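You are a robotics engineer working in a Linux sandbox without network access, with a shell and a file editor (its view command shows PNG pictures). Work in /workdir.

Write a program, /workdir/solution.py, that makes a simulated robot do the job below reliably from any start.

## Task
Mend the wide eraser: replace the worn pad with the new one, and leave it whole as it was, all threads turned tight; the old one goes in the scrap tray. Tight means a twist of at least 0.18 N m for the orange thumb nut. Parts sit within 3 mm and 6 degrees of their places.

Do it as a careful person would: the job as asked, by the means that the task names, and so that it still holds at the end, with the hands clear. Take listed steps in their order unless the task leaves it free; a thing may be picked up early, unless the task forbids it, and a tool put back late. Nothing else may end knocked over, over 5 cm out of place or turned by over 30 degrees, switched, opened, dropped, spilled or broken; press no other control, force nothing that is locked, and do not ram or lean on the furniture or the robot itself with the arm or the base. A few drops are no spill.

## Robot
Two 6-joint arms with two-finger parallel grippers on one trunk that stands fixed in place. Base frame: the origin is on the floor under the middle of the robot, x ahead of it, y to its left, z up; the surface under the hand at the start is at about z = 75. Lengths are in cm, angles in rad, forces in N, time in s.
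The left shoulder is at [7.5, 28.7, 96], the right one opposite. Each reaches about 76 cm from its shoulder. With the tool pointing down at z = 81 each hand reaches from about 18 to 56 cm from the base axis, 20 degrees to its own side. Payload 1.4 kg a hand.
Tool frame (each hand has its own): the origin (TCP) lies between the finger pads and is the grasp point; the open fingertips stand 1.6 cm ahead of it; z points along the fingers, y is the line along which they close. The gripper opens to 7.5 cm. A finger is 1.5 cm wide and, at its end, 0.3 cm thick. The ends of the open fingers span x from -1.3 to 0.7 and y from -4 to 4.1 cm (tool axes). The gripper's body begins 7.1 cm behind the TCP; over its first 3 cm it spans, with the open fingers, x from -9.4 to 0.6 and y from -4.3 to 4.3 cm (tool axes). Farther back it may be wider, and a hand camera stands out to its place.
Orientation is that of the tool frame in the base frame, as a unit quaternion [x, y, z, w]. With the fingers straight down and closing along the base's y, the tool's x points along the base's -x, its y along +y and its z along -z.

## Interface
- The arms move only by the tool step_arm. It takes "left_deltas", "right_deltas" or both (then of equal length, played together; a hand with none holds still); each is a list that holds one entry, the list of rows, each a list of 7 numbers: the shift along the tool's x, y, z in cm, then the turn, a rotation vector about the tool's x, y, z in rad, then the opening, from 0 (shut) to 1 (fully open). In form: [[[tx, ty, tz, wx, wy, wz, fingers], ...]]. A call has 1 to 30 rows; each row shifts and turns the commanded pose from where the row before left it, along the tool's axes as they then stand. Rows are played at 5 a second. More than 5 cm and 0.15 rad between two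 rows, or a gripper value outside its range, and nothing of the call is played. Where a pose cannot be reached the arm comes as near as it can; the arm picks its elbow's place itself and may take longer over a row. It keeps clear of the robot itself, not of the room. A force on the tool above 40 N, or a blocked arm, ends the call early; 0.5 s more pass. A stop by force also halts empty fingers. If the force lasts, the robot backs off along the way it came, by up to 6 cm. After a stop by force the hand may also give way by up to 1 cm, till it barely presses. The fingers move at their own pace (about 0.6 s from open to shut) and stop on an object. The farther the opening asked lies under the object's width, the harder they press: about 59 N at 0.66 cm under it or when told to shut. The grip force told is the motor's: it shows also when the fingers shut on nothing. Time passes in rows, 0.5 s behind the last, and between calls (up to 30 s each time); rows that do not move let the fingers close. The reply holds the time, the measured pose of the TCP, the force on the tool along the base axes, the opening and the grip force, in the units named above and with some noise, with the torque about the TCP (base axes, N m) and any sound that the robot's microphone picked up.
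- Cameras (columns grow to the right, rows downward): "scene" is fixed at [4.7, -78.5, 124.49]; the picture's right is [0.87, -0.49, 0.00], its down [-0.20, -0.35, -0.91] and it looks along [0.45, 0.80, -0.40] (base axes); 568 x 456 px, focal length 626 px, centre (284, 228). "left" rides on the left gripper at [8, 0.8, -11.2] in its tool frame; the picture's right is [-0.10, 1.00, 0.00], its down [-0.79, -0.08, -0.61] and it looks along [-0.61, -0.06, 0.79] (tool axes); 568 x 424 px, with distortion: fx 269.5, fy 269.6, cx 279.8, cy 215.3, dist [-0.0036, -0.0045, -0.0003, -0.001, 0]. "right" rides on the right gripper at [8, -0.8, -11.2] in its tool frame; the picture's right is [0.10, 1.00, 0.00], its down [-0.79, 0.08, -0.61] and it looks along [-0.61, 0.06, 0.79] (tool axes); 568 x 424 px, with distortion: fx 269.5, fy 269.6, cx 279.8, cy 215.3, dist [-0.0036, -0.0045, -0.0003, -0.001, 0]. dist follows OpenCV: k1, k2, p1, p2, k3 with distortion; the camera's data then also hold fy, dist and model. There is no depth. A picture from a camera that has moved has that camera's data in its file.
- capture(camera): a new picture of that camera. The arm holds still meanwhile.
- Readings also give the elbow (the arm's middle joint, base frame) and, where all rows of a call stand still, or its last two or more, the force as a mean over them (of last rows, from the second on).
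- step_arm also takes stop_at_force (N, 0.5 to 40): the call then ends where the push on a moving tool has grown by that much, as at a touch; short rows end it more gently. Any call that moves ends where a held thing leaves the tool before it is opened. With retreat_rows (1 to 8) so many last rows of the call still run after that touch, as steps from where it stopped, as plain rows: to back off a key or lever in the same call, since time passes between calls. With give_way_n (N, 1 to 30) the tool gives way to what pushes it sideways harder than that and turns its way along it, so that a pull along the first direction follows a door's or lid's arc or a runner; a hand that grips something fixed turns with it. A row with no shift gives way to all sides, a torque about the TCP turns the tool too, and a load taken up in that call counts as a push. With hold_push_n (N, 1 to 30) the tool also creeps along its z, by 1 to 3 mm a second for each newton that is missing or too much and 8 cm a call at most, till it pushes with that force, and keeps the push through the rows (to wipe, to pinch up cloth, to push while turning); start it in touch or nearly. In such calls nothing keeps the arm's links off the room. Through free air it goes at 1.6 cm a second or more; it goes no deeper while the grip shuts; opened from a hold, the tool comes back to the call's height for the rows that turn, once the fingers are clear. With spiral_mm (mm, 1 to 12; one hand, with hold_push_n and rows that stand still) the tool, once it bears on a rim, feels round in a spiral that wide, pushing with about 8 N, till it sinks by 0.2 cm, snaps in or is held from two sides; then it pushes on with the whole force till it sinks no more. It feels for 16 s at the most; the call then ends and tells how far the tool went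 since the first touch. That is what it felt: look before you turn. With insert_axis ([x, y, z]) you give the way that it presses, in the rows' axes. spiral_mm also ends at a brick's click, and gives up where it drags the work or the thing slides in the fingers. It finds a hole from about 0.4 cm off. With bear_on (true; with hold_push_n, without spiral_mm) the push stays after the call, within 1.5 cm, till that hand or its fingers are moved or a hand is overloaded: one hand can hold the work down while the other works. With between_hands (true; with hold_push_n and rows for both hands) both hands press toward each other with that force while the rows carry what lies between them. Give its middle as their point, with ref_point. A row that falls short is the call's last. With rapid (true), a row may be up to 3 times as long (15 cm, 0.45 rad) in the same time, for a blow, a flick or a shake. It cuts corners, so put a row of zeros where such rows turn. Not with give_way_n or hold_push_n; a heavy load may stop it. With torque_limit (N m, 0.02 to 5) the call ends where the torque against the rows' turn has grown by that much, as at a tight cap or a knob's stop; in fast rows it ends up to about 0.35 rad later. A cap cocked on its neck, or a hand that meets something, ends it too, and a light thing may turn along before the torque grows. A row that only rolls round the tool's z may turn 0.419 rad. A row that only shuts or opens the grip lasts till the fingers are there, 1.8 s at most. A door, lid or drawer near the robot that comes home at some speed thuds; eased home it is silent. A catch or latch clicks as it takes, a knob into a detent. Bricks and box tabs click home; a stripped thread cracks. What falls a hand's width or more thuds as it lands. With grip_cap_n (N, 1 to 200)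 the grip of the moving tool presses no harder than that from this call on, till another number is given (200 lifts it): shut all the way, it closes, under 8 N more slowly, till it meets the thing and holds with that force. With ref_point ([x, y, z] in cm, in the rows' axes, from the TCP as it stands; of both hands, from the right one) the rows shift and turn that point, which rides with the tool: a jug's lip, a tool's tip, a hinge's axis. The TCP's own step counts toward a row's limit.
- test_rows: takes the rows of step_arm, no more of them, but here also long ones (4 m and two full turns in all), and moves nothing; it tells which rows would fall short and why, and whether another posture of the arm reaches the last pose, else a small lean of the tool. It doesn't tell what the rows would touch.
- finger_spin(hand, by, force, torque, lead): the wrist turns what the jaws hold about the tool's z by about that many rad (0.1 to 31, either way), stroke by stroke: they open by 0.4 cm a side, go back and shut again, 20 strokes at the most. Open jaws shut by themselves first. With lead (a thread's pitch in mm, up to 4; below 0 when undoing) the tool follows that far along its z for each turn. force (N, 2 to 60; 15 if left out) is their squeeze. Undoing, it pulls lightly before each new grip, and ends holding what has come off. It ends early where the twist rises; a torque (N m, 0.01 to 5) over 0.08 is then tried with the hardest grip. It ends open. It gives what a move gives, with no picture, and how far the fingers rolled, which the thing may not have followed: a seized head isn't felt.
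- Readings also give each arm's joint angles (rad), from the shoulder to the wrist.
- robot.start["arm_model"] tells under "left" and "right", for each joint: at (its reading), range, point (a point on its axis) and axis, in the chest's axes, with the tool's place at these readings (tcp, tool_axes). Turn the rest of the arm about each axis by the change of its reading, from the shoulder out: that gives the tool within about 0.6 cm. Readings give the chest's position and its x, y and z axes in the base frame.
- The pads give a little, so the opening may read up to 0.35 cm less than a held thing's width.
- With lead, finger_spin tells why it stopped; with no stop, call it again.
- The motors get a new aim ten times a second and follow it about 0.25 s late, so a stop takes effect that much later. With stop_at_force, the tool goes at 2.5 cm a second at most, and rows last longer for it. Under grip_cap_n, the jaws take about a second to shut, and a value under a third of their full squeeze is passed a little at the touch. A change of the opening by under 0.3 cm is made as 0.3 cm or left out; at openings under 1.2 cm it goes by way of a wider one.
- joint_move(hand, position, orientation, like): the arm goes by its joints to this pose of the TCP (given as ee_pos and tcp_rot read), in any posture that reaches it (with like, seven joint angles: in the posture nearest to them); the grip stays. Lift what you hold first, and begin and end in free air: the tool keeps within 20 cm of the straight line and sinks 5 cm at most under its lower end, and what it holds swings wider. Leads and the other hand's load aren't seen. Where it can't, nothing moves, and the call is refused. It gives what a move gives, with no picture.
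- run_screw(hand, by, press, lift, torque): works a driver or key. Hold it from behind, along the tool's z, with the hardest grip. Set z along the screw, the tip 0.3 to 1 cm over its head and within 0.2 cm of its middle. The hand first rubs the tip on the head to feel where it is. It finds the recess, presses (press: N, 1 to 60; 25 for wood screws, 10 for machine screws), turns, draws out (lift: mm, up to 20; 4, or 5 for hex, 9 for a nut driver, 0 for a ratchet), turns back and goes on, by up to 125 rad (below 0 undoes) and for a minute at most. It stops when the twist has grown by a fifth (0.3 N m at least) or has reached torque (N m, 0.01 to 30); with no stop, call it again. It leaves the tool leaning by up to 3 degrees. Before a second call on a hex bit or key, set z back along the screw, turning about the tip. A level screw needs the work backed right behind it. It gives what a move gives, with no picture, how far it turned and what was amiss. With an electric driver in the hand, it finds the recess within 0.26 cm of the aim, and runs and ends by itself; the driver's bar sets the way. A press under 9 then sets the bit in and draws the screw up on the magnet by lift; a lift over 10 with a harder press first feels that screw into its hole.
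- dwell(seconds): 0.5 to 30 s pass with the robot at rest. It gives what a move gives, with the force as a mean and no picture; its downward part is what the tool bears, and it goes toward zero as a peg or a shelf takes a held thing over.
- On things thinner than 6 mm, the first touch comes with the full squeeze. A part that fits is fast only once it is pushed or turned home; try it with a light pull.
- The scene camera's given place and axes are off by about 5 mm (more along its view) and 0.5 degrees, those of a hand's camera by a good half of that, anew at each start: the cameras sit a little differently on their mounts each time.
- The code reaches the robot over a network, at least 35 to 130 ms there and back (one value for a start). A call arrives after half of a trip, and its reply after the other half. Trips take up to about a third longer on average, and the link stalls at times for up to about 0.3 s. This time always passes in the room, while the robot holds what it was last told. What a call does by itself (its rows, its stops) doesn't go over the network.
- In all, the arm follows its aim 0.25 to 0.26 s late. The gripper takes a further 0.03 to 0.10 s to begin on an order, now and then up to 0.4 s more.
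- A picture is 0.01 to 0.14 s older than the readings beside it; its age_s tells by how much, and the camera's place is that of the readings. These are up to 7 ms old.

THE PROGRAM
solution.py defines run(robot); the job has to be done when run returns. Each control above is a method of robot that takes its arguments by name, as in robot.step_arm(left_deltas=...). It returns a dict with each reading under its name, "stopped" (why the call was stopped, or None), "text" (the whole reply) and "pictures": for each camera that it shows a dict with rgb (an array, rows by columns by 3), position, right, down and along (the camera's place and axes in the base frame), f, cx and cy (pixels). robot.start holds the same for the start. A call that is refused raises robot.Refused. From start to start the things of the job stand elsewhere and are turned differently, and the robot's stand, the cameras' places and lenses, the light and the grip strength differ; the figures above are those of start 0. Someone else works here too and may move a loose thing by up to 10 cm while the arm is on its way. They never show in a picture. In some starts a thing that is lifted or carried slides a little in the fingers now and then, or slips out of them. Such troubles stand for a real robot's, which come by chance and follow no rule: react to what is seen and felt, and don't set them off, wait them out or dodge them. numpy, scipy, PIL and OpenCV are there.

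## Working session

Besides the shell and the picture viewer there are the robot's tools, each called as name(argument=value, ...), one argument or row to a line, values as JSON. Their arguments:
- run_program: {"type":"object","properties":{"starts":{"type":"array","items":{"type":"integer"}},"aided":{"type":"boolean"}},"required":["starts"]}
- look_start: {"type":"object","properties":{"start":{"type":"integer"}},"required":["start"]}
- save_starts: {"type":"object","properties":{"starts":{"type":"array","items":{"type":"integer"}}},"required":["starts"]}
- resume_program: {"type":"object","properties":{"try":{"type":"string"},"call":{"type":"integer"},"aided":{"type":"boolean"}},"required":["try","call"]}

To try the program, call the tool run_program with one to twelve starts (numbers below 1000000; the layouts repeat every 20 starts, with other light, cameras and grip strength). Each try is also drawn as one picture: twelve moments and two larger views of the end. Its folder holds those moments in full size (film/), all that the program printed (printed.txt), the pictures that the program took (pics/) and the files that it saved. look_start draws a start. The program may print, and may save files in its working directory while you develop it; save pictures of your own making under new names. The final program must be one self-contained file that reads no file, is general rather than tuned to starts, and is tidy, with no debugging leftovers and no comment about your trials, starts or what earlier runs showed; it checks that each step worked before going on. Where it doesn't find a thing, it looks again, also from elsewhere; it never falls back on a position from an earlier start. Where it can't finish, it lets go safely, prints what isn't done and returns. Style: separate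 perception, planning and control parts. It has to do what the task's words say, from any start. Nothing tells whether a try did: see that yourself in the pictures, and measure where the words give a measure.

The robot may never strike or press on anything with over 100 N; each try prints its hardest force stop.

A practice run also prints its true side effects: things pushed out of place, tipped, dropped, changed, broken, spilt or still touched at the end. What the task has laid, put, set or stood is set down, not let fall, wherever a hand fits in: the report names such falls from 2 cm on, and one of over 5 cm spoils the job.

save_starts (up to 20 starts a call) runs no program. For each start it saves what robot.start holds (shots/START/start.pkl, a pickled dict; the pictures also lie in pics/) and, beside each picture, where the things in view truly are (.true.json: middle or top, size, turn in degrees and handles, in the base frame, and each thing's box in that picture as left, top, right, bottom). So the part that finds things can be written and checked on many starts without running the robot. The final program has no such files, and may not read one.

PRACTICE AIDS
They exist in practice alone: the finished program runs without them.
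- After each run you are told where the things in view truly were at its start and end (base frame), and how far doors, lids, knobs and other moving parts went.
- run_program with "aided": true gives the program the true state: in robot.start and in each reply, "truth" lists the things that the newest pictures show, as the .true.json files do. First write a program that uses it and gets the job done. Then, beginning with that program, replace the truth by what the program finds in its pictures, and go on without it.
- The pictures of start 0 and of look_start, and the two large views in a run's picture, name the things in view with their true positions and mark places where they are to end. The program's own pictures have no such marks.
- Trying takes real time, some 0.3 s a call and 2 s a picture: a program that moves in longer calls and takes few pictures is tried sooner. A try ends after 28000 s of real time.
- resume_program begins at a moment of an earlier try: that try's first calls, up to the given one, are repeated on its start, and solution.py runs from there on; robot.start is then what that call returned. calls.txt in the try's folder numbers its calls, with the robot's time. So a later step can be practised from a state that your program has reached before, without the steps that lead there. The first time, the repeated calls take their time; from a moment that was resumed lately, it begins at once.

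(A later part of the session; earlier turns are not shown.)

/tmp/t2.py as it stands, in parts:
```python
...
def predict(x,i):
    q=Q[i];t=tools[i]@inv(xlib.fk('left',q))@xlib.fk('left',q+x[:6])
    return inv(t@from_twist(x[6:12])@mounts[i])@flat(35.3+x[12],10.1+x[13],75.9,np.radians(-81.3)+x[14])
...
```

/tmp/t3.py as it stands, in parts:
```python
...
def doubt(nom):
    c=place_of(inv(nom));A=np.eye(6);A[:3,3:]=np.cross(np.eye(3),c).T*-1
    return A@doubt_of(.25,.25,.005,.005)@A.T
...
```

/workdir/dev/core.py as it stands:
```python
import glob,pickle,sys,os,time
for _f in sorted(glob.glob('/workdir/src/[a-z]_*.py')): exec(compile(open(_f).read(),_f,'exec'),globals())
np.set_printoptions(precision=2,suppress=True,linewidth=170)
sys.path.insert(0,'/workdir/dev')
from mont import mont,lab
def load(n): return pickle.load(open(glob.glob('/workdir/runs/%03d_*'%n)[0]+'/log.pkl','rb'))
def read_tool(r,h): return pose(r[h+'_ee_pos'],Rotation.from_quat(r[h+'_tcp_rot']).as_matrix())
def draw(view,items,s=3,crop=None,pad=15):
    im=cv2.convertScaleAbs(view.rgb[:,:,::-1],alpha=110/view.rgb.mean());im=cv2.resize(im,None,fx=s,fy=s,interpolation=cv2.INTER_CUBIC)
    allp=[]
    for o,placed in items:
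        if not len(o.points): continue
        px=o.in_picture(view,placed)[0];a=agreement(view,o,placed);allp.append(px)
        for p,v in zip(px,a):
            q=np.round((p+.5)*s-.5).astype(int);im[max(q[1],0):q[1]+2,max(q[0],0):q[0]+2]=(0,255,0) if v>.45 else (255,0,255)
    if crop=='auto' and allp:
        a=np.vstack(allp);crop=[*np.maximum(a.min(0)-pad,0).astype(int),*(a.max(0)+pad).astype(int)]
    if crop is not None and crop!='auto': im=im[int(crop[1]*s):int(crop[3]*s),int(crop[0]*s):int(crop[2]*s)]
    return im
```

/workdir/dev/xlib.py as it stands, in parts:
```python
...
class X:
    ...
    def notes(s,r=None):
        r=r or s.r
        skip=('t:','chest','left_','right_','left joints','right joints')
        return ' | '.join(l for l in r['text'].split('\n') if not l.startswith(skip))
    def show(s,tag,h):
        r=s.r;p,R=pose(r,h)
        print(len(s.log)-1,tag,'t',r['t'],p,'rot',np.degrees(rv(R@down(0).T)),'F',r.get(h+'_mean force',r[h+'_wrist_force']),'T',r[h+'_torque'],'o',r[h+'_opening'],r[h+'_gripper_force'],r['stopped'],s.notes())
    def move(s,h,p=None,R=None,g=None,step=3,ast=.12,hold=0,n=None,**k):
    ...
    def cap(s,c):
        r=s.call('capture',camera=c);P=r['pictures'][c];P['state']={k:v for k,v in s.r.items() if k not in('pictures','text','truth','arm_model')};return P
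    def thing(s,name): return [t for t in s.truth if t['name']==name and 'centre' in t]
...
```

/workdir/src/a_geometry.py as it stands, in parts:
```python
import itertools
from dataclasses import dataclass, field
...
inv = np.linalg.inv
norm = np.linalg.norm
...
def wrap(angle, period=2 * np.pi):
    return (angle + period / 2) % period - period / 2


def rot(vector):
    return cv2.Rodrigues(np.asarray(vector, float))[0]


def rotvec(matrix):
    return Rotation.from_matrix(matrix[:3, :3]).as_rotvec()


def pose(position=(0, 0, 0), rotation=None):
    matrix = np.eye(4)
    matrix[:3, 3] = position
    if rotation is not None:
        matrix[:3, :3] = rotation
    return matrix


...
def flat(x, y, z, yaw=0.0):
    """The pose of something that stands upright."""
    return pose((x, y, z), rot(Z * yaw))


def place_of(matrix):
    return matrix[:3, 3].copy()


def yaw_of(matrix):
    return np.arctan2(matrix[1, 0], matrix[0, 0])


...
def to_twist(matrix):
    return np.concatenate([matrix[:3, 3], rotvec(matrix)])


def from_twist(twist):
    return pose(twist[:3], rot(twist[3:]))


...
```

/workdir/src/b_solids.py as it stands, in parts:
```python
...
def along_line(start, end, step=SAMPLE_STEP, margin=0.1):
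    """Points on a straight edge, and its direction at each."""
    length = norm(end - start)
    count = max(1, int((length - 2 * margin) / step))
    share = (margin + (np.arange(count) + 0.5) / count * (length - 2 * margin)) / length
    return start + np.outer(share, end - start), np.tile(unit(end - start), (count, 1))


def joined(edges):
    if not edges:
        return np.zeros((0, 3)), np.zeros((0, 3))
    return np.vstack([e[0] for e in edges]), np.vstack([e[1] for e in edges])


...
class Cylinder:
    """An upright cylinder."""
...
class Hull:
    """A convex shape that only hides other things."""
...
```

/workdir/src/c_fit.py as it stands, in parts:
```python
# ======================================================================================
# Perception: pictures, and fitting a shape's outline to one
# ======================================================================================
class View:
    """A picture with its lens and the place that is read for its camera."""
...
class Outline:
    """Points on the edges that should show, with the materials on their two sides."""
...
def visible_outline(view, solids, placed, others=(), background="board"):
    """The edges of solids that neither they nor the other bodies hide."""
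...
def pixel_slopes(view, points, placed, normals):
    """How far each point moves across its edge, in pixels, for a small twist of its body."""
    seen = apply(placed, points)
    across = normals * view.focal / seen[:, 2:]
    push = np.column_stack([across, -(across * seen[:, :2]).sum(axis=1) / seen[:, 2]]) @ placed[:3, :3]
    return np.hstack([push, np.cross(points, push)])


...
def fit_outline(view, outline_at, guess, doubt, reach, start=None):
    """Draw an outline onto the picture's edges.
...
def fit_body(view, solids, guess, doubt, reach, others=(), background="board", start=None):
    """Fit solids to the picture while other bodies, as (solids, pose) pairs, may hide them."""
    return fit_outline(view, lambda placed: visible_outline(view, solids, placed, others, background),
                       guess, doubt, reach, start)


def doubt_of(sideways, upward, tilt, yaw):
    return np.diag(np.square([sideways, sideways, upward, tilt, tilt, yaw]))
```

```bash
cd /workdir/src && cat > b_tparts.py <<'E'


# ======================================================================================
# Perception: the parts, each with its origin in the middle of its underside
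# ======================================================================================

BOARD_Z = 75.9
BODY_LENGTH, BODY_WIDTH = 23.6, 6.0
STUD_X, STUD_TOP = 10.0, 5.8
PAD_PITCH, PAD_SEAT, PAD_HEIGHT, PLATE_HEIGHT = 4.7, 2.2, 3.1, 0.4
FRAME_LENGTH, FRAME_WIDTH, FRAME_SEAT, FRAME_HEIGHT = 23.2, 5.3, 2.6, 0.8
WASHER_RADIUS, WASHER_SEAT, WASHER_HEIGHT = 1.1, 3.4, 0.8
NUT_RADIUS, NUT_SEAT, NUT_HEIGHT, NUT_HUB = 1.3, 4.2, 1.5, 0.42
FINGERTIP = 1.6
FULL_OPENING = 7.5


def body_solids():
    label = Box("unknown", 9.4, BODY_WIDTH + 0.06, 0.0, 1.7)
    studs = [Cylinder("steel", 0.29, PAD_SEAT, STUD_TOP - 0.12, x) for x in (-STUD_X, STUD_X)]
    return [Box("blue", BODY_LENGTH, BODY_WIDTH, 0.15, PAD_SEAT, rounding=0.3), label, *studs]


def pad_solids(felt, x=0.0, z=0.0):
    return [Box("plate", 4.0, 4.8, z, z + PLATE_HEIGHT, x),
            Box(felt, 3.24, 3.85, z + PLATE_HEIGHT - 0.2, z + PAD_HEIGHT - 0.08, x, rounding=0.1)]


def frame_solids(x=0.0, z=0.0):
    return [Box("steel", FRAME_LENGTH, FRAME_WIDTH, z, z + FRAME_HEIGHT + 0.02, x)]


def washer_solids(x=0.0, z=0.0):
    return [Cylinder("brass", WASHER_RADIUS - 0.04, z, z + WASHER_HEIGHT, x)]


def nut_solids(x=0.0, z=0.0):
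    return [Cylinder("orange", NUT_RADIUS, z + NUT_HUB, z + NUT_HEIGHT, x),
            Cylinder("hole", 0.29, z + NUT_HEIGHT - 0.1, z + NUT_HEIGHT + 0.01, x)]


FINGER_EDGE = np.array([(0.72, 2.29, -5.05), (0.67, 1.51, -3.05), (0.64, 0.69, -0.95), (0.64, 0.49, 0.35),
                        (0.64, 0.26, 1.53), (0.64, 0.0, 1.53), (-0.45, 0.0, 1.53), (-1.56, 0.0, 0.35),
                        (-2.80, 0.0, -1.55), (-3.88, 0.0, -3.25)])


def finger_outline(opening):
    """The fingers' silhouette as their own camera sees it, in the tool's frame."""
    edges = []
    for side in (1, -1):
        corners = (FINGER_EDGE + Y * opening / 2) * [1, side, 1]
        edges += [along_line(a, b, min(0.25, norm(b - a) / 3), 0.03) for a, b in zip(corners, corners[1:])]
    points, tangents = joined(edges)
    return Outline(points, tangents, np.full((len(points), 2), MATERIALS.index("finger")), np.zeros(len(points), int))


@functools.lru_cache(maxsize=None)
def gripper_solids(opening):
    """What a gripper hides, with a little to spare, in the tool's frame."""
    tip = [(0.75, -0.05, 1.7), (0.75, 0.38, 1.7), (-0.6, -0.05, 1.7), (-0.6, 0.38, 1.7), (-1.7, -0.05, 0.35),
           (0.75, -0.05, -1.0), (0.75, 0.8, -1.0), (-2.6, -0.05, -1.0)]
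    wing = [(0.75, -0.05, -0.9), (0.75, 0.8, -0.9), (-2.5, -0.05, -0.9), (0.9, 2.5, -5.2), (1.0, 2.5, -6.4),
            (1.0, -0.05, -6.4), (-6.2, -0.05, -6.4)]
    fingers = [Hull("unknown", (np.array(corners) + Y * opening / 2) * [1, side, 1])
               for corners in (tip, wing) for side in (1, -1)]
    return [*fingers, Box("unknown", 10.6, 9.0, -24.0, -5.7, x=-4.3)]
E
sed -i 's/^import itertools/import functools\nimport itertools/' a_geometry.py
cat > e_kinematics.py <<'E'


# ======================================================================================
# Perception: where the hands truly are
# ======================================================================================

SIDES = {"left": 1, "right": -1}
JOINT_RANGE = np.array([[-2.583, 3.019], [-1.536, 2.059], [0.035, 3.054], [-1.536, 1.536],
                        [0.035, 3.107], [-2.059, 2.059]])
SHOULDER_OUT, UPPER_ARM, FOREARM, FOREARM_BEND, WRIST_LINK = 2.0, 26.4, 25.224, 0.2402, 7.4
WRIST_TO_TCP = np.array([4.4, 0.0, 16.63])


def arm_base(side):
    return np.array([6.0, 30.0 * SIDES[side], 96.0])


def arm_chain(side, joints):
    """The places of shoulder, elbow, forearm's end and wrist, and the tool's pose."""
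    sign = SIDES[side]
    swivel = rot(Z * -sign * joints[0])
    pitches = np.cumsum(joints[1:4]) - [0, FOREARM_BEND, 0]
    links = [SHOULDER_OUT * X] + [length * np.array([np.sin(pitch), 0, np.cos(pitch)])
                                  for length, pitch in zip((UPPER_ARM, FOREARM, WRIST_LINK), pitches)]
    points = arm_base(side) + np.cumsum(links, axis=0) @ swivel.T
    axes = swivel @ rot(Y * pitches[2]) @ rot(X * sign * (np.pi / 2 - joints[4])) @ rot(Z * -sign * joints[5])
    return points, pose(points[3] + axes @ WRIST_TO_TCP, axes)


def tool_at(side, joints):
    return arm_chain(side, joints)[1]


def joints_for(side, tool):
    """The joint angles for a tool pose, and how far the arm is from being stretched straight."""
    sign = SIDES[side]
    wrist = place_of(tool) - tool[:3, :3] @ WRIST_TO_TCP - arm_base(side)
    bearing = np.arctan2(wrist[1], wrist[0])
    ahead, _, along = (rot(Z * -bearing) @ tool[:3, :3]).T
    pitch = np.arctan2(along[0], along[2]) % (2 * np.pi)
    out = np.hypot(wrist[0], wrist[1]) - SHOULDER_OUT - WRIST_LINK * np.sin(pitch)
    up = wrist[2] - WRIST_LINK * np.cos(pitch)
    bend = np.arccos(np.clip((out ** 2 + up ** 2 - UPPER_ARM ** 2 - FOREARM ** 2) / (2 * UPPER_ARM * FOREARM), -1, 1))
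    shoulder = np.arctan2(out, up) - np.arctan2(FOREARM * np.sin(bend), UPPER_ARM + FOREARM * np.cos(bend))
    elbow = bend + FOREARM_BEND
    level = np.array([np.cos(pitch), 0, -np.sin(pitch)])
    roll = np.arctan2(ahead @ np.cross(along, level), ahead @ level)
    joints = [-sign * bearing, shoulder, elbow, pitch - shoulder - elbow,
              np.arccos(np.clip(-sign * along[1], -1, 1)), -sign * roll]
    return np.array(joints), UPPER_ARM + FOREARM - np.hypot(out, up)


class Estimate:
    """A Kalman filter for how each arm differs from its readings and for the eraser's place.

    An arm has joint offsets, sag at shoulder and elbow, a shift of its foot, and a small rest
    that holds only near the pose at which it was last seen."""

    ARM_DOUBT = np.array([0.02, 0.02, 0.025, 0.06, 0.05, 0.06, 0.012, 0.012, 1.2, 1.0, 0.6,
                          0.09, 0.09, 0.09, 0.003, 0.003, 0.002])
    OFFSETS, SAG, FOOT, REST = slice(0, 6), slice(6, 8), slice(8, 11), slice(11, 17)
    ERASER = slice(34, 37)

    def __init__(self):
        self.state = np.zeros(37)
        self.doubt = np.diag(np.square([*self.ARM_DOUBT, *self.ARM_DOUBT, 50.0, 50.0, 3.0]))
        self.last_seen = {}

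    def slots(self, side):
        return np.arange(17) + (0 if side == "left" else 17)

    def joint_errors(self, arm, joints):
        forearm = FOREARM * np.sin(joints[1] + joints[2] - FOREARM_BEND)
        levers = np.array([UPPER_ARM * np.sin(joints[1]) + forearm - 35, forearm - 24]) / 35
        return arm[self.OFFSETS] + np.array([0, *(arm[self.SAG] * levers), 0, 0, 0])

    def true_tool(self, side, reading, state=None):
        arm = (self.state if state is None else state)[self.slots(side)]
        joints = joints_for(side, reading)[0]
        return (pose(arm[self.FOOT]) @ tool_at(side, joints + self.joint_errors(arm, joints))
                @ from_twist(arm[self.REST]))

    def true_joints(self, side, tool):
        """The joint readings at which the tool is truly at a pose, and the arm's spare length."""
        arm = self.state[self.slots(side)]
        joints, spare = joints_for(side, pose(-arm[self.FOOT]) @ tool @ inv(from_twist(arm[self.REST])))
        return joints - self.joint_errors(arm, joints - self.joint_errors(arm, joints)), spare

    def reading_for(self, side, tool):
        return tool_at(side, self.true_joints(side, tool)[0])

    def eraser(self, state=None):
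        x, y, yaw = (self.state if state is None else state)[self.ERASER]
        return flat(x, y, BOARD_Z, yaw)

    def set_eraser(self, placed, sideways, yaw):
        self.state[self.ERASER] = placed[0, 3], placed[1, 3], yaw_of(placed)
        self.doubt[self.ERASER, :] = self.doubt[:, self.ERASER] = 0
        self.loosen_eraser(sideways, yaw)

    def loosen_eraser(self, sideways, yaw):
        self.doubt[self.ERASER, self.ERASER] += np.diag(np.square([sideways, sideways, yaw]))

    def age(self, side, reading):
        """Let the arm's small rest fade with the way that it has come since it was last seen."""
        way = to_twist(inv(self.last_seen.get(side, reading)) @ reading)
        self.last_seen[side] = reading
        kept = 0.97 * np.exp(-np.hypot(norm(way[:3]) / 15, norm(way[3:]) / 1.2) ** 1.5)
        rest = self.slots(side)[self.REST]
        self.state[rest] *= kept
        self.doubt[rest, :] *= kept
        self.doubt[:, rest] *= kept
        self.doubt[rest, rest] += (1 - kept ** 2) * self.ARM_DOUBT[self.REST] ** 2

    def linearise(self, predict):
        """A pose that follows from the state, with the slopes of its twist."""
        expected = predict(self.state)
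        steps = self.state + 1e-5 * np.eye(len(self.state))
        return expected, np.array([to_twist(inv(expected) @ predict(step)) for step in steps]).T / 1e-5

    def absorb(self, slopes, expected_doubt, change, remaining_doubt):
        gain = self.doubt @ slopes.T @ inv(expected_doubt)
        self.state = self.state + gain @ change
        self.doubt = self.doubt - gain @ (expected_doubt - remaining_doubt) @ gain.T
        self.doubt = (self.doubt + self.doubt.T) / 2

    def tie_to_reading(self, side, reading):
        """Take in that the fingertips lie within some millimetres of where they are read."""
        expected, slopes = self.linearise(lambda state: self.true_tool(side, reading, state))
        slopes = slopes[:3]
        before = slopes @ self.doubt @ slopes.T
        after = inv(inv(before) + np.eye(3) / 0.6 ** 2)
        self.absorb(slopes, before, after @ place_of(inv(expected) @ reading) / 0.6 ** 2, after)
E
cat > h_control.py <<'E'


# ======================================================================================
# Control: one arm
# ======================================================================================

DOWN = np.diag([-1.0, 1.0, -1.0])


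def pointing_down(point, heading):
    """The tool's pose with the fingers down and the camera behind them, seen along heading."""
    return pose(point, rot(Z * heading) @ DOWN)


def heading_of(tool):
    return yaw_of(tool[:3, :3] @ DOWN)


class Link:
    """The way to the robot; it keeps the newest readings."""

    def __init__(self, robot):
        self.robot = robot
        self.reply = robot.start

    def call(self, control, **arguments):
        self.reply = getattr(self.robot, control)(**arguments)
        return self.reply

    def picture(self, camera):
        return View(self.robot.capture(camera=camera)["pictures"][camera])


class Arm:
    """Moves one hand to poses that it is truly to have, against sag, friction and offsets."""

    def __init__(self, link, side, estimate):
        self.link, self.side, self.estimate = link, side, estimate
        self.aim = self.reading
        self.jaws = min(1.0, self.opening / FULL_OPENING)
        self.mount = inv(self.reading) @ View(link.reply["pictures"][side]).camera
        estimate.tie_to_reading(side, self.reading)

    def read(self, name):
        return self.link.reply[f"{self.side}_{name}"]

    @property
    def reading(self):
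        return pose(self.read("ee_pos"), Rotation.from_quat(self.read("tcp_rot")).as_matrix())

    @property
    def opening(self):
        return self.read("opening")

    @property
    def tool(self):
        return self.estimate.true_tool(self.side, self.reading)

    @property
    def camera(self):
        return self.tool @ self.mount

    def play(self, aims, **options):
        """Command a series of poses; tells whether all were played."""
        for first in range(0, len(aims), 30):
            rows = []
            for aim in aims[first:first + 30]:
                rows.append([*to_twist(inv(self.aim) @ aim).tolist(), float(self.jaws)])
                self.aim = aim
            reply = self.link.call("step_arm", **{f"{self.side}_deltas": [rows]}, **options)
            if reply["stopped"] or "out of reach" in reply["text"]:
                self.aim = self.reading
                return False
        return True

    def glide(self, start, end, step, swing=0.12):
        """Poses from start to end, straight in space and turning the way the wrist can."""
        joints = [joints_for(self.side, p)[0] for p in (start, end)]
        change = joints[1] - joints[0]
        bearing = SIDES[self.side] * (change[5] - change[0])
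        heading = bearing + wrap(heading_of(end) - heading_of(start) - bearing)
        lean = rotvec((rot(Z * heading) @ start[:3, :3]).T @ end[:3, :3])
        way = place_of(end) - place_of(start)
        count = int(np.ceil(max(norm(way) / step, (abs(heading) + norm(lean)) / swing, 1e-6)))
        return [pose(place_of(start) + s * way, rot(Z * s * heading) @ start[:3, :3] @ rot(s * lean))
                for s in np.arange(1, count + 1) / count]

    def move(self, *targets, step=3.0, swing=0.12, **options):
        aims = [self.aim]
        for target in targets:
            aims += self.glide(aims[-1], self.estimate.reading_for(self.side, target), step, swing)
        return self.play(aims[1:], **options)

    def miss(self, target):
        """The shift and turn, along the base axes, that the readings lack from a target's."""
        wanted, reading = self.estimate.reading_for(self.side, target), self.reading
        return place_of(wanted) - place_of(reading), rotvec(wanted[:3, :3] @ reading[:3, :3].T)

    def nudge(self, way, twist=(0, 0, 0), step=3.0, **options):
        aim = pose(place_of(self.aim) + way, rot(twist) @ self.aim[:3, :3])
        return self.play(self.glide(self.aim, aim, step), **options)

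    def settle(self, target, within=0.06, tries=8):
        for _ in range(tries):
            way, twist = self.miss(target)
            if norm(way) < within and norm(twist) < 0.008 + within / 10:
                return True
            self.nudge(0.7 * way, 0.7 * twist)
        return False

    def set_jaws(self, opening, **options):
        self.jaws = float(np.clip(opening / FULL_OPENING, 0, 1))
        self.play([self.aim], **options)
E
cd /workdir; cat > dev/rig.py <<'E'
"""Development rig: logging proxy and simple eraser tracking."""
from core import *
class Proxy:
    def __init__(s,robot):
        s._r=robot;s.start=robot.start;s.Refused=robot.Refused;s.log=[('start',{},robot.start)];s.last=robot.start;s.truth=robot.start.get('truth')
    def __getattr__(s,name):
        def f(**k):
            r=getattr(s._r,name)(**k)
            if 't' in r: s.last=r
            if r.get('truth'): s.truth=r['truth']
            for P in r.get('pictures',{}).values(): P['state']={a:b for a,b in s.last.items() if a not in('pictures','text','truth','arm_model')}
            s.log.append((name,k,r));return r
        return f
    def save(s): pickle.dump(s.log,open('log.pkl','wb'))
    def thing(s,name): return [t for t in s.truth if t['name']==name and 'centre' in t]
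    def notes(s):
        skip=('t:','chest','left_','right_','left joints','right joints')
        return ' | '.join(l for l in s.last['text'].split('\n') if not l.startswith(skip))
def eraser_solids(nuts=(-1,1),washers=(-1,1),frame=True,mid='worn'):
    S=body_solids()
    for x in(-PAD_PITCH,PAD_PITCH): S+=pad_solids('felt',x,PAD_SEAT)
    if mid: S+=pad_solids(mid,0,PAD_SEAT)
    if frame: S+=frame_solids(0,FRAME_SEAT)
    for e in washers: S+=washer_solids(e*10,WASHER_SEAT)
    for e in nuts: S+=nut_solids(e*10,NUT_SEAT)
    return S
class Rig:
    def __init__(s,robot,state=None):
        s.p=Proxy(robot);s.link=Link(s.p);s.est=Estimate();s.S=eraser_solids();s.n=0
        if state:
            st=pickle.load(open(state,'rb'));s.est.state,s.est.doubt=st['x'],st['P'];s.arms={}
            for h in SIDES:
                a=Arm.__new__(Arm);a.link,a.side,a.estimate=s.link,h,s.est;a.aim,a.jaws,a.mount=st[h];s.arms[h]=a
            return
        s.arms={h:Arm(s.link,h,s.est) for h in SIDES}
        for h,a in s.arms.items():
            v=View(robot.start['pictures'][h]);c=place_of(a.mount);A=np.eye(6);A[:3,3:]=-np.cross(np.eye(3),c).T
            O=finger_outline(a.opening);f=fit_outline(v,lambda _:O,inv(a.mount),A@doubt_of(.3,.3,.004,.004)@A.T,20);print(h,'fingers',f.score,to_twist(a.mount@f.placed));a.mount=inv(f.placed)
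        n=s.p.thing('orange thumb nut');b=s.p.thing('wide eraser body')[0];d=np.subtract(n[1]['centre'],n[0]['centre']);y=np.radians(b['yaw']);y+=wrap(np.arctan2(d[1],d[0])-y,np.pi)
        s.est.set_eraser(flat(*b['centre'][:2],BOARD_Z,y),.1,.005)
    def mark(s,name):
        pickle.dump(dict(x=s.est.state,P=s.est.doubt,**{h:(a.aim,a.jaws,a.mount) for h,a in s.arms.items()}),open(name+'.pkl','wb'));print('MARK',name,len(s.p.log)-1,'t',s.link.reply['t'])
    def show(s,tag,h):
        a=s.arms[h];r=s.link.reply;rel=inv(s.est.eraser())@a.tool
        print(len(s.p.log)-1,tag,'t',r['t'],'rel',place_of(rel),np.degrees(rotvec(rel[:3,:3]@DOWN)),'aim-read',place_of(a.aim)-place_of(a.reading),'F',r.get(h+'_mean force',r[h+'_wrist_force']),'T',r[h+'_torque'],'o',a.opening,r[h+'_gripper_force'],r['stopped'],s.p.notes())
    def see(s,h,extra=(),quiet=False):
        a=s.arms[h];v=s.link.picture(h);s.est.age(h,a.reading);rd=a.reading
        guess,J=s.est.linearise(lambda x:inv(s.est.true_tool(h,rd,x)@a.mount)@s.est.eraser(x));D=J@s.est.doubt@J.T+np.eye(6)*1e-8
        oth=[(gripper_solids(round(b.opening,1)),inv(a.camera)@b.tool) for b in s.arms.values()]+[(so,inv(a.mount)@p) for so,p in extra]
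        pts=np.array([[10,0,5],[-10,0,5],[0,0,0.]]);sl=np.vstack([pixel_slopes(v,pts,guess,np.tile(n,(3,1))) for n in np.eye(2)]);sig=np.sqrt(np.diag(sl@D@sl.T).max())
        reach=float(np.clip(2.5*sig,4,30));best=fit_body(v,s.S,guess,D,reach,oth)
        rng=np.random.default_rng(0)
        for k in range(25 if sig>4 else 3):
            if best.score>.58 and k>=3: break
            f=fit_body(v,s.S,guess,D,min(reach,20),oth,start=guess@from_twist(rng.multivariate_normal(np.zeros(6),D)))
            if f.score>best.score: best=f
        ch=to_twist(inv(guess)@best.placed)
        if best.score>.35: s.est.absorb(J,D,ch,best.spread)
        if not quiet: print('   see',s.n,'sig %.1f score %.2f n %d'%(sig,best.score,best.count),ch[:3],np.degrees(ch[3:]),'E',s.est.state[34:36],'%.1f'%np.degrees(s.est.state[36]))
        cv2.imwrite('see%03d.png'%s.n,draw(v,[(visible_outline(v,s.S,best.placed,oth),best.placed)],2,(60,40,500,300)));s.n+=1
        return v,best
E
cat > solution.py <<'E'
import sys;sys.path.insert(0,'/workdir/dev')
from rig import *
def run(robot):
    g=Rig(robot);h='left';a=g.arms[h];E=g.est.eraser
    g.arms['right'].move(pointing_down([27,-28,98],0))
    hd=yaw_of(E())+np.pi/2
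    at=lambda x,y,z,d=0:E()@pointing_down([x,y,z],np.pi/2+d)
    a.move(at(0,0,15));g.see(h)
    a.move(at(-10,0,10));g.see(h)
    a.move(at(-10,0,9,-1.2));g.see(h)
    a.move(at(-10,0,8));g.see(h)
    for i in range(3):
        n=len(g.p.log);print(a.settle(at(-10,0,8)),len(g.p.log)-n);g.see(h)
    z=NUT_SEAT+NUT_HUB+FINGERTIP
    a.set_jaws(4.0);a.move(at(-10,0,z),step=1);g.show('down',h)
    for i in range(2):
        n=len(g.p.log);print(a.settle(at(-10,0,z)),len(g.p.log)-n);g.see(h)
    g.show('ready',h);g.mark('ready')
    a.set_jaws(0,grip_cap_n=20);g.show('grip',h);g.see(h)
    r=g.link.call('finger_spin',hand=h,by=-3.0,force=30,lead=-1.0);a.aim=a.reading;g.show('spin',h);print(r['text'])
    g.est.loosen_eraser(.5,.1);g.see(h);print([(t['name'],t['centre'],t['yaw']) for t in g.p.truth if 'nut' in t['name'] or 'body' in t['name']])
    g.p.save()
E
```

```text
(no output)
```

run_program(
  starts=[13],
  aided=true,
)

```text
start 13: the program ran to its end; ended at 96 s after 39 calls; force stops 0; side effects: none; picture: runs/004_start13/film.png
truly, at the start (base frame, cm): wide eraser body middle [35.3, 10.1, 78.8], turned -81.0 degrees; outer felt pad middle [34.6, 14.7, 79.6], turned -81.0 degrees; new pad middle [43.9, 9.5, 77.4], turned 74.0 degrees; outer felt pad middle [36.0, 5.5, 79.6], turned -81.0 degrees; pad frame middle [35.3, 10.1, 78.9], turned -81.0 degrees; thick brass washer middle [33.8, 20.0, 79.7], turned -81.0 degrees; thick brass washer middle [36.8, 0.2, 79.7], turned -81.0 degrees; orange thumb nut middle [33.8, 20.0, 80.8], turned -81.0 degrees; orange thumb nut middle [36.8, 0.2, 80.8], turned -81.0 degrees; worn pad middle [35.3, 10.1, 79.6], turned -81.0 degrees; scrap tray top [43.4, -21.8, 76.3], turned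 -80.0 degrees; mending board middle [35.8, 4.3, 75.4], turned -80.0 degrees; scrap tray middle [43.4, -21.8, 77.4], turned -80.0 degrees; eraser leaflet middle [63.6, 22.7, 88.3], turned -75.0 degrees
truly, at the end (base frame, cm): wide eraser body middle [35.2, 9.8, 78.8], turned -80.0 degrees; outer felt pad middle [34.4, 14.4, 79.6], turned -80.0 degrees; new pad middle [43.9, 9.5, 77.4], turned 74.0 degrees; outer felt pad middle [36.0, 5.1, 79.6], turned -80.0 degrees; pad frame middle [35.2, 9.8, 78.9], turned -80.0 degrees; thick brass washer middle [33.5, 19.6, 79.7], turned -80.0 degrees; thick brass washer middle [36.9, -0.1, 79.7], turned -80.0 degrees; orange thumb nut middle [33.5, 19.6, 80.8], turned -36.0 degrees; orange thumb nut middle [36.9, -0.1, 80.8], turned -80.0 degrees; worn pad middle [35.2, 9.8, 79.6], turned -80.0 degrees; scrap tray top [43.4, -21.8, 76.3], turned -80.0 degrees; mending board middle [35.8, 4.3, 75.4], turned -80.0 degrees; scrap tray middle [43.4, -21.8, 77.4], turned -80.0 degrees; eraser leaflet middle [63.6, 22.7, 88.3], turned -75.0 degrees; small whiteboard middle [45.9, 62.0, 75.4], turned -77.0 degrees
 -81.4
   see 2 sig 2.0 score 0.69 n 382 [ 0.   -0.05  0.03] [-0.24  0.03 -0.07] E [35.31 10.12] -81.4
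   see 3 sig 2.8 score 0.62 n 518 [-0.09  0.06 -0.11] [-0.08  0.04  0.26] E [35.31 10.12] -81.4
True 1
   see 4 sig 0.7 score 0.62 n 496 [-0.02  0.04  0.04] [-0.03  0.03  0.01] E [35.31 10.12] -81.4
True 5
   see 5 sig 0.7 score 0.62 n 482 [ 0.02 -0.02 -0.01] [-0.02  0.04 -0.03] E [35.31 10.12] -81.4
True 0
   see 6 sig 0.7 score 0.62 n 484 [ 0.   -0.   -0.01] [-0.01  0.03 -0.01] E [35.31 10.12] -81.4
20 down t 22.2 rel [-9.9   0.14  6.57] [ 0.11 -0.32 90.24] aim-read [-0.16  0.07 -0.34] F [-0.2, -0.1, 0.7] T [0.01, 0.02, 0.01] o 4.0 0.0 None 
False 8
   see 7 sig 1.2 score 0.60 n 433 [ 0.05 -0.04 -0.01] [ 0.01  0.05 -0.05] E [35.31 10.12] -81.4
True 5
   see 8 sig 0.9 score 0.62 n 426 [ 0.01 -0.   -0.  ] [-0.    0.05 -0.05] E [35.31 10.12] -81.4
35 ready t 33.1 rel [-10.05   0.03   6.2 ] [ 0.05  0.15 90.11] aim-read [-0.13  0.02  0.1 ] F [0.9, 0.3, -0.7] T [-0.01, 0.01, 0.01] o 4.0 0.0 None 
MARK ready 35 t 33.1
36 grip t 35.5 rel [-9.96 -0.05  6.17] [-0.05  0.05 90.22] aim-read [-0.07  0.11  0.13] F [0.67, -0.36, -0.01] T [0.02, -0.01, -0.11] o 2.52 16.7 None 
   see 9 sig 0.9 score 0.59 n 377 [ 0.04 -0.07 -0.02] [-0.03  0.   -0.03] E [35.31 10.12] -81.4
38 spin t 96.0 rel [-9.52 -0.5   6.16] [  0.27  -0.21 172.89] aim-read [0. 0. 0.] F [0.58, 0.08, 0.2] T [0.02, 0.03, -0.06] o 7.49 0.1 None fingers rolled: -0.785 | strokes: 3
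t: 96.0
left_ee_pos: [33.66, 19.85, 81.76]
left_tcp_rot: [0.738, -0.673, -0.025, 0.03]
left_wrist_force: [1.1, -0.4, -0.1]
left_mean force: [0.58, 0.08, 0.2]
left_torque: [0.02, 0.03, -0.06]
left_opening: 7.49
left_gripper_force: 0.1
left_joint angles: [0.194, 0.298, 0.0, 2.176, 0.742, 1.546, 1.857]
left_elbow: [15.58, 28.09, 121.21]
right_ee_pos: [27.2, -28.04, 97.96]
right_tcp_rot: [-0.001, 1.0, -0.004, 0.001]
right_wrist_force: [0.7, -0.5, -1.1]
right_mean force: [0.3, 0.43, -0.07]
right_torque: [-0.03, 0.0, 0.0]
right_opening: 7.49
right_gripper_force: 0.1
right_joint angles: [0.084, -0.059, 0.0, 1.885, 1.316, 1.581, 0.082]
right_elbow: [6.39, -30.0, 122.4]
chest position: [-0.0, 0.0, 95.99]
chest axes: [[1.0, 0.0, 0.0], [0.0, 1.0, 0.0], [0.0, 0.0, 1.0]]
fingers rolled: -0.785
strokes: 3
   see 10 sig 244.1 score 0.74 n 277 [ 0.42 -0.19 -0.01] [0.05 0.02 1.16] E [35.2   9.69] -80.3
[('wide eraser body', [35.2, 9.8, 78.8], -80.0), ('orange thumb nut', [33.5, 19.6, 80.8], -36.0), ('orange thumb nut', [36.9, -0.1, 80.8], -80.0)]
```

```bash
cd /workdir; tail -4 runs/004_start13/calls.txt; head -5 runs/004_start13/printed.txt
```

```text
36 35.5 s step_arm
37 35.5 s capture
38 96.0 s finger_spin
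39 96.1 s capture
left fingers 0.9263764344401275 [ 0.3   0.07  0.03  0.    0.   -0.  ]
right fingers 0.8554973073771234 [ 0.56  0.04 -0.11  0.    0.   -0.  ]
   see 0 sig 14.8 score 0.65 n 676 [-0.94 -0.87 -0.09] [-4.01  1.21  3.71] E [35.31 10.11] -81.4
   see 1 sig 3.0 score 0.66 n 575 [ 0.03  0.21 -0.05] [-0.06 -0.02 -0.05] E [35.31 10.12] -81.4
   see 2 sig 2.0 score 0.69 n 382 [ 0.   -0.05  0.03] [-0.24  0.03 -0.07] E [35.31 10.12] -81.4
```

View /workdir/runs/004_start13/film.png

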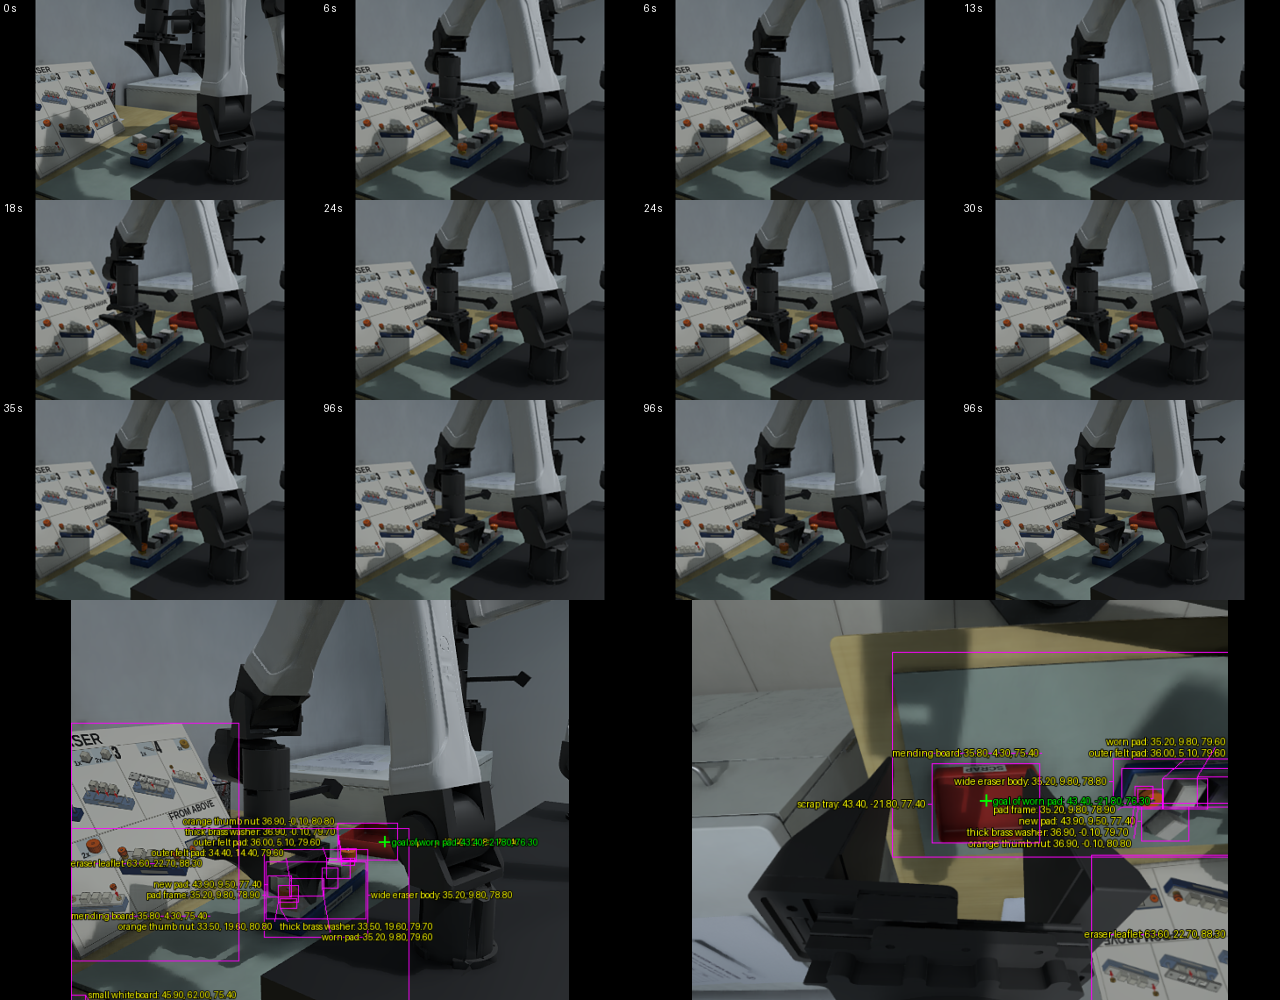

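```bash
cd /workdir; cat > solution.py <<'E'
import sys;sys.path.insert(0,'/workdir/dev')
from rig import *
def run(robot):
    t0=time.time()
    g=Rig(robot,'/workdir/runs/004_start13/ready.pkl');h='left';a=g.arms[h];E=g.est.eraser
    at=lambda x,y,z,d=0:E()@pointing_down([x,y,z],np.pi/2+d)
    def tr():
        g.p.capture(camera='scene');print('   TRUTH',[(t['name'][-4:],t['centre'],t['yaw'],t.get('tilt')) for t in g.p.truth if 'nut' in t['name'] or 'body' in t['name']],'real %.0f'%(time.time()-t0))
    z=NUT_SEAT+NUT_HUB+FINGERTIP
    a.set_jaws(0,grip_cap_n=60);g.show('grip',h)
    for k in range(1,7):
        a.move(at(-10,0,z,.08*k),swing=.04);g.show('turn',h)
    tr()
    a.move(at(-10,0,z,1.1));g.show('turn',h);tr()
    for k in range(5):
        a.set_jaws(3.6);a.move(at(-10,0,z,-2.04));g.show('back',h)
        a.set_jaws(0,grip_cap_n=15);a.move(at(-10,0,z,1.1));g.show('turn',h);tr()
    a.set_jaws(3.6);a.move(at(-10,0,z,0));g.est.loosen_eraser(.3,.03);g.see(h)
    g.mark('m')
    g.p.save()
E
```

```text
(no output)
```

resume_program(
  try="004_start13",
  call=35,
  aided=true,
)

```text
start 13: the program ran to its end; ended at 123 s after 38 calls; force stops 0; side effects: none; picture: runs/005_start13/film.png
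truly, at the start (base frame, cm): wide eraser body middle [35.3, 10.1, 78.8], turned -81.0 degrees; outer felt pad middle [34.6, 14.7, 79.6], turned -81.0 degrees; new pad middle [43.9, 9.5, 77.4], turned 74.0 degrees; outer felt pad middle [36.0, 5.5, 79.6], turned -81.0 degrees; pad frame middle [35.3, 10.1, 78.9], turned -81.0 degrees; thick brass washer middle [33.8, 20.0, 79.7], turned -81.0 degrees; thick brass washer middle [36.8, 0.2, 79.7], turned -81.0 degrees; orange thumb nut middle [33.8, 20.0, 80.8], turned -81.0 degrees; orange thumb nut middle [36.8, 0.2, 80.8], turned -81.0 degrees; worn pad middle [35.3, 10.1, 79.6], turned -81.0 degrees; scrap tray top [43.4, -21.8, 76.3], turned -80.0 degrees; mending board middle [35.8, 4.3, 75.4], turned -80.0 degrees; scrap tray middle [43.4, -21.8, 77.4], turned -80.0 degrees; eraser leaflet middle [63.6, 22.7, 88.3], turned -75.0 degrees
truly, at the end (base frame, cm): wide eraser body middle [35.3, 10.2, 78.8], turned -80.0 degrees; outer felt pad middle [34.5, 14.8, 79.6], turned -80.0 degrees; new pad middle [43.9, 9.5, 77.4], turned 74.0 degrees; outer felt pad middle [36.1, 5.6, 79.6], turned -80.0 degrees; pad frame middle [35.3, 10.2, 78.9], turned -80.0 degrees; thick brass washer middle [33.6, 20.1, 79.7], turned -80.0 degrees; thick brass washer middle [37.0, 0.4, 79.7], turned -80.0 degrees; orange thumb nut middle [33.6, 20.1, 81.1], turned 144.0 degrees; orange thumb nut middle [37.0, 0.4, 80.8], turned -80.0 degrees; worn pad middle [35.3, 10.2, 79.6], turned -80.0 degrees; scrap tray top [43.4, -21.8, 76.3], turned -80.0 degrees; mending board middle [35.8, 4.3, 75.4], turned -80.0 degrees; scrap tray middle [43.4, -21.8, 77.4], turned -80.0 degrees; eraser leaflet middle [63.6, 22.7, 88.3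], turned -75.0 degrees; small whiteboard middle [45.9, 62.0, 75.4], turned -77.0 degrees
.5] T [-0.07, -0.25, -0.07] o 2.48 55.9 None 
   TRUTH [('body', [35.3, 9.9, 78.8], -80.0, 0), (' nut', [33.7, 19.8, 80.9], -20.0, 0), (' nut', [37.0, 0.1, 80.8], -80.0, 0)] real 68
12 back t 50.8 rel [-9.99  0.1   6.07] [  0.09  -0.15 -26.16] aim-read [-0.1   0.    0.15] F [1.1, -0.9, -0.4] T [-0.03, -0.02, 0.05] o 3.56 0.1 None 
14 turn t 58.5 rel [-9.78 -0.05  6.09] [ -0.23   0.46 152.2 ] aim-read [0.02 0.22 0.12] F [2.8, -0.6, -1.2] T [-0.01, 0.13, -0.07] o 2.56 8.8 None 
   TRUTH [('body', [35.4, 10.1, 78.8], -81.0, 0), (' nut', [33.9, 20.0, 80.9], 156.0, 0), (' nut', [37.0, 0.2, 80.8], -81.0, 0)] real 148
17 back t 65.6 rel [-10.05   0.12   6.07] [ -0.08  -0.28 -26.32] aim-read [-0.11 -0.06  0.15] F [2.2, -0.2, -0.7] T [-0.01, 0.01, 0.03] o 3.64 0.1 None 
19 turn t 73.6 rel [-9.99 -0.21  6.1 ] [  0.33   0.55 152.28] aim-read [0.21 0.04 0.11] F [1.8, -1.1, -1.5] T [0.01, 0.09, -0.06] o 2.48 13.3 None 
   TRUTH [('body', [35.3, 10.2, 78.8], -80.0, 0), (' nut', [33.6, 20.1, 80.9], -27.0, 0), (' nut', [37.0, 0.4, 80.8], -80.0, 0)] real 222
22 back t 81.0 rel [-9.96  0.07  6.1 ] [ -0.17  -0.21 -26.25] aim-read [-0.07  0.03  0.11] F [0.5, -0.2, -0.6] T [-0.01, 0.01, 0.0] o 3.6 0.2 None 
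24 turn t 88.8 rel [-10.1   -0.18   6.1 ] [  0.58   0.99 152.28] aim-read [ 0.2  -0.07  0.1 ] F [-0.5, 1.0, 1.3] T [-0.08, -0.15, -0.05] o 2.48 13.9 None 
   TRUTH [('body', [35.3, 10.2, 78.8], -80.0, 0), (' nut', [33.6, 20.1, 81.0], 148.0, 0), (' nut', [37.0, 0.4, 80.8], -80.0, 0)] real 295
27 back t 96.1 rel [-10.01   0.14   6.12] [  0.08  -0.29 -26.48] aim-read [-0.13 -0.02  0.1 ] F [1.9, -0.9, 1.1] T [-0.03, 0.06, 0.0] o 3.56 0.1 None 
29 turn t 103.9 rel [-10.07  -0.18   6.19] [  0.47   0.88 152.28] aim-read [ 0.19 -0.04  0.02] F [2.6, -1.8, -0.4] T [0.07, -0.07, -0.1] o 2.48 15.5 None 
   TRUTH [('body', [35.3, 10.2, 78.8], -80.0, 0), (' nut', [33.6, 20.1, 81.0], -34.0, 0), (' nut', [37.0, 0.4, 80.8], -80.0, 0)] real 375
32 back t 111.4 rel [-9.98  0.12  6.14] [  0.08  -0.3  -26.32] aim-read [-0.12  0.01  0.08] F [2.1, -1.3, 0.0] T [-0.01, 0.03, 0.03] o 3.56 0.1 None 
34 turn t 119.4 rel [-10.08  -0.2    6.16] [  0.58   0.77 151.96] aim-read [ 0.22 -0.04  0.05] F [0.4, 1.1, 1.4] T [-0.08, -0.16, -0.04] o 2.48 15.2 None 
   TRUTH [('body', [35.3, 10.2, 78.8], -80.0, 0), (' nut', [33.6, 20.1, 81.1], 144.0, 0), (' nut', [37.0, 0.4, 80.8], -80.0, 0)] real 455
   see 0 sig 8.0 score 0.51 n 431 [-0.07 -0.12  0.  ] [-0.03 -0.    0.91] E [35.19 10.17] -80.5
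MARK m 38 t 123.1
```

```bash
cd /workdir; head -9 runs/005_start13/printed.txt | cut -c1-190; ls -l --time-style=full-iso runs/004_start13/{solution.py,see000.png,see008.png,see009.png,see010.png} | awk '{print $7,$9}'; cat > solution.py <<'E'
import sys;sys.path.insert(0,'/workdir/dev')
from rig import *
def run(robot):
    t0=time.time()
    g=Rig(robot,'/workdir/runs/005_start13/m.pkl');h='left';a=g.arms[h];E=g.est.eraser
    at=lambda x,y,z,d=0:E()@pointing_down([x,y,z],np.pi/2+d)
    def tr():
        t1=time.time();g.p.capture(camera='scene');print('   TRUTH',[(t['name'][-4:],t['centre'],t['yaw'],t.get('tilt')) for t in g.p.truth if 'nut' in t['name'] or 'body' in t['name']][:2],'real %.0f %.0f'%(t1-t0,time.time()-t0))
    z=NUT_SEAT+NUT_HUB+FINGERTIP+.27
    def rows(seq,**k):
        R=[]
        for tgt,op in seq:
            aim=g.est.reading_for(h,tgt);R.append([*to_twist(inv(a.aim)@aim).tolist(),op/7.5]);a.aim=aim
        a.jaws=op/7.5
        r=g.link.call('step_arm',left_deltas=[R],rapid=True,**k)
    lo,hi=-2.4,1.3
    a.jaws=4.4/7.5;a.move(at(-10,0,z,lo),swing=.4,rapid=True,grip_cap_n=200);g.show('back',h);tr()
    for n,nb,shut in((13,9,2.4),(13,9,2.4),(9,9,2.4),(9,9,2.4),(9,9,2.2),(9,9,2.2)):
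        seq=[(at(-10,0,z,lo),shut)]*2+[(at(-10,0,z+.06*s,lo+(hi-lo)*s),shut) for s in np.arange(1,n+1)/n];z+=.06
        seq+=[(at(-10,0,z,hi),shut),(at(-10,0,z,hi),4.4)]+[(at(-10,0,z,hi+(lo-hi)*s),4.4) for s in np.arange(1,nb+1)/nb]
        rows(seq);g.show('stroke %d'%n,h);tr()
    g.mark('m');print(z)
    g.p.save()
E
```

```text
1 grip t 34.3 rel [-10.03  -0.01   6.19] [-0.04  0.06 90.11] aim-read [-0.1   0.04  0.11] F [0.4, 0.22, -0.23] T [-0.13, -0.02, 0.04] o 2.48 56.3 None 
2 turn t 35.5 rel [-9.97  0.02  6.19] [-0.2   0.08 93.22] aim-read [-0.01  0.02  0.03] F [1.3, -0.7, 1.0] T [-0.11, -0.09, -0.11] o 2.48 56.1 None 
3 turn t 36.7 rel [-9.94 -0.07  6.2 ] [-0.14  0.14 97.86] aim-read [0.07 0.07 0.02] F [1.2, -0.2, 1.6] T [-0.02, -0.18, -0.1] o 2.48 56.1 None 
4 turn t 37.9 rel [-9.9  -0.11  6.19] [ -0.08   0.21 102.54] aim-read [0.1  0.11 0.02] F [-1.0, 0.5, -0.1] T [-0.07, -0.05, -0.17] o 2.48 55.5 None 
5 turn t 39.1 rel [-9.9  -0.08  6.21] [  0.15   0.09 107.52] aim-read [0.07 0.11 0.01] F [3.0, -0.4, 1.3] T [0.03, 0.18, -0.03] o 2.48 55.7 None 
6 turn t 40.3 rel [-9.87 -0.06  6.17] [ -0.15   0.2  112.05] aim-read [0.04 0.13 0.05] F [0.2, -0.8, 0.9] T [0.1, -0.16, -0.07] o 2.48 55.6 None 
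7 turn t 41.5 rel [-9.89 -0.07  6.16] [ -0.1    0.1  116.62] aim-read [0.05 0.11 0.06] F [1.5, -1.1, 2.0] T [0.16, 0.11, -0.06] o 2.48 55.7 None 
   TRUTH [('body', [35.3, 10.0, 78.8], -81.0, 0), (' nut', [33.7, 19.8, 80.8], -55.0, 0), (' nut', [37.0, 0.1, 80.8], -81.0, 0)] real 53
9 turn t 43.4 rel [-9.88 -0.1   6.16] [  0.02   0.68 151.95] aim-read [0.09 0.14 0.05] F [-0.9, 0.7, 1.5] T [-0.07, -0.25, -0.07] o 2.48 55.9 None 
12:06:07.338988284 runs/004_start13/see000.png
12:06:54.634990545 runs/004_start13/see008.png
12:07:02.206990907 runs/004_start13/see009.png
12:10:03.302999564 runs/004_start13/see010.png
12:05:59.528678998 runs/004_start13/solution.py
```

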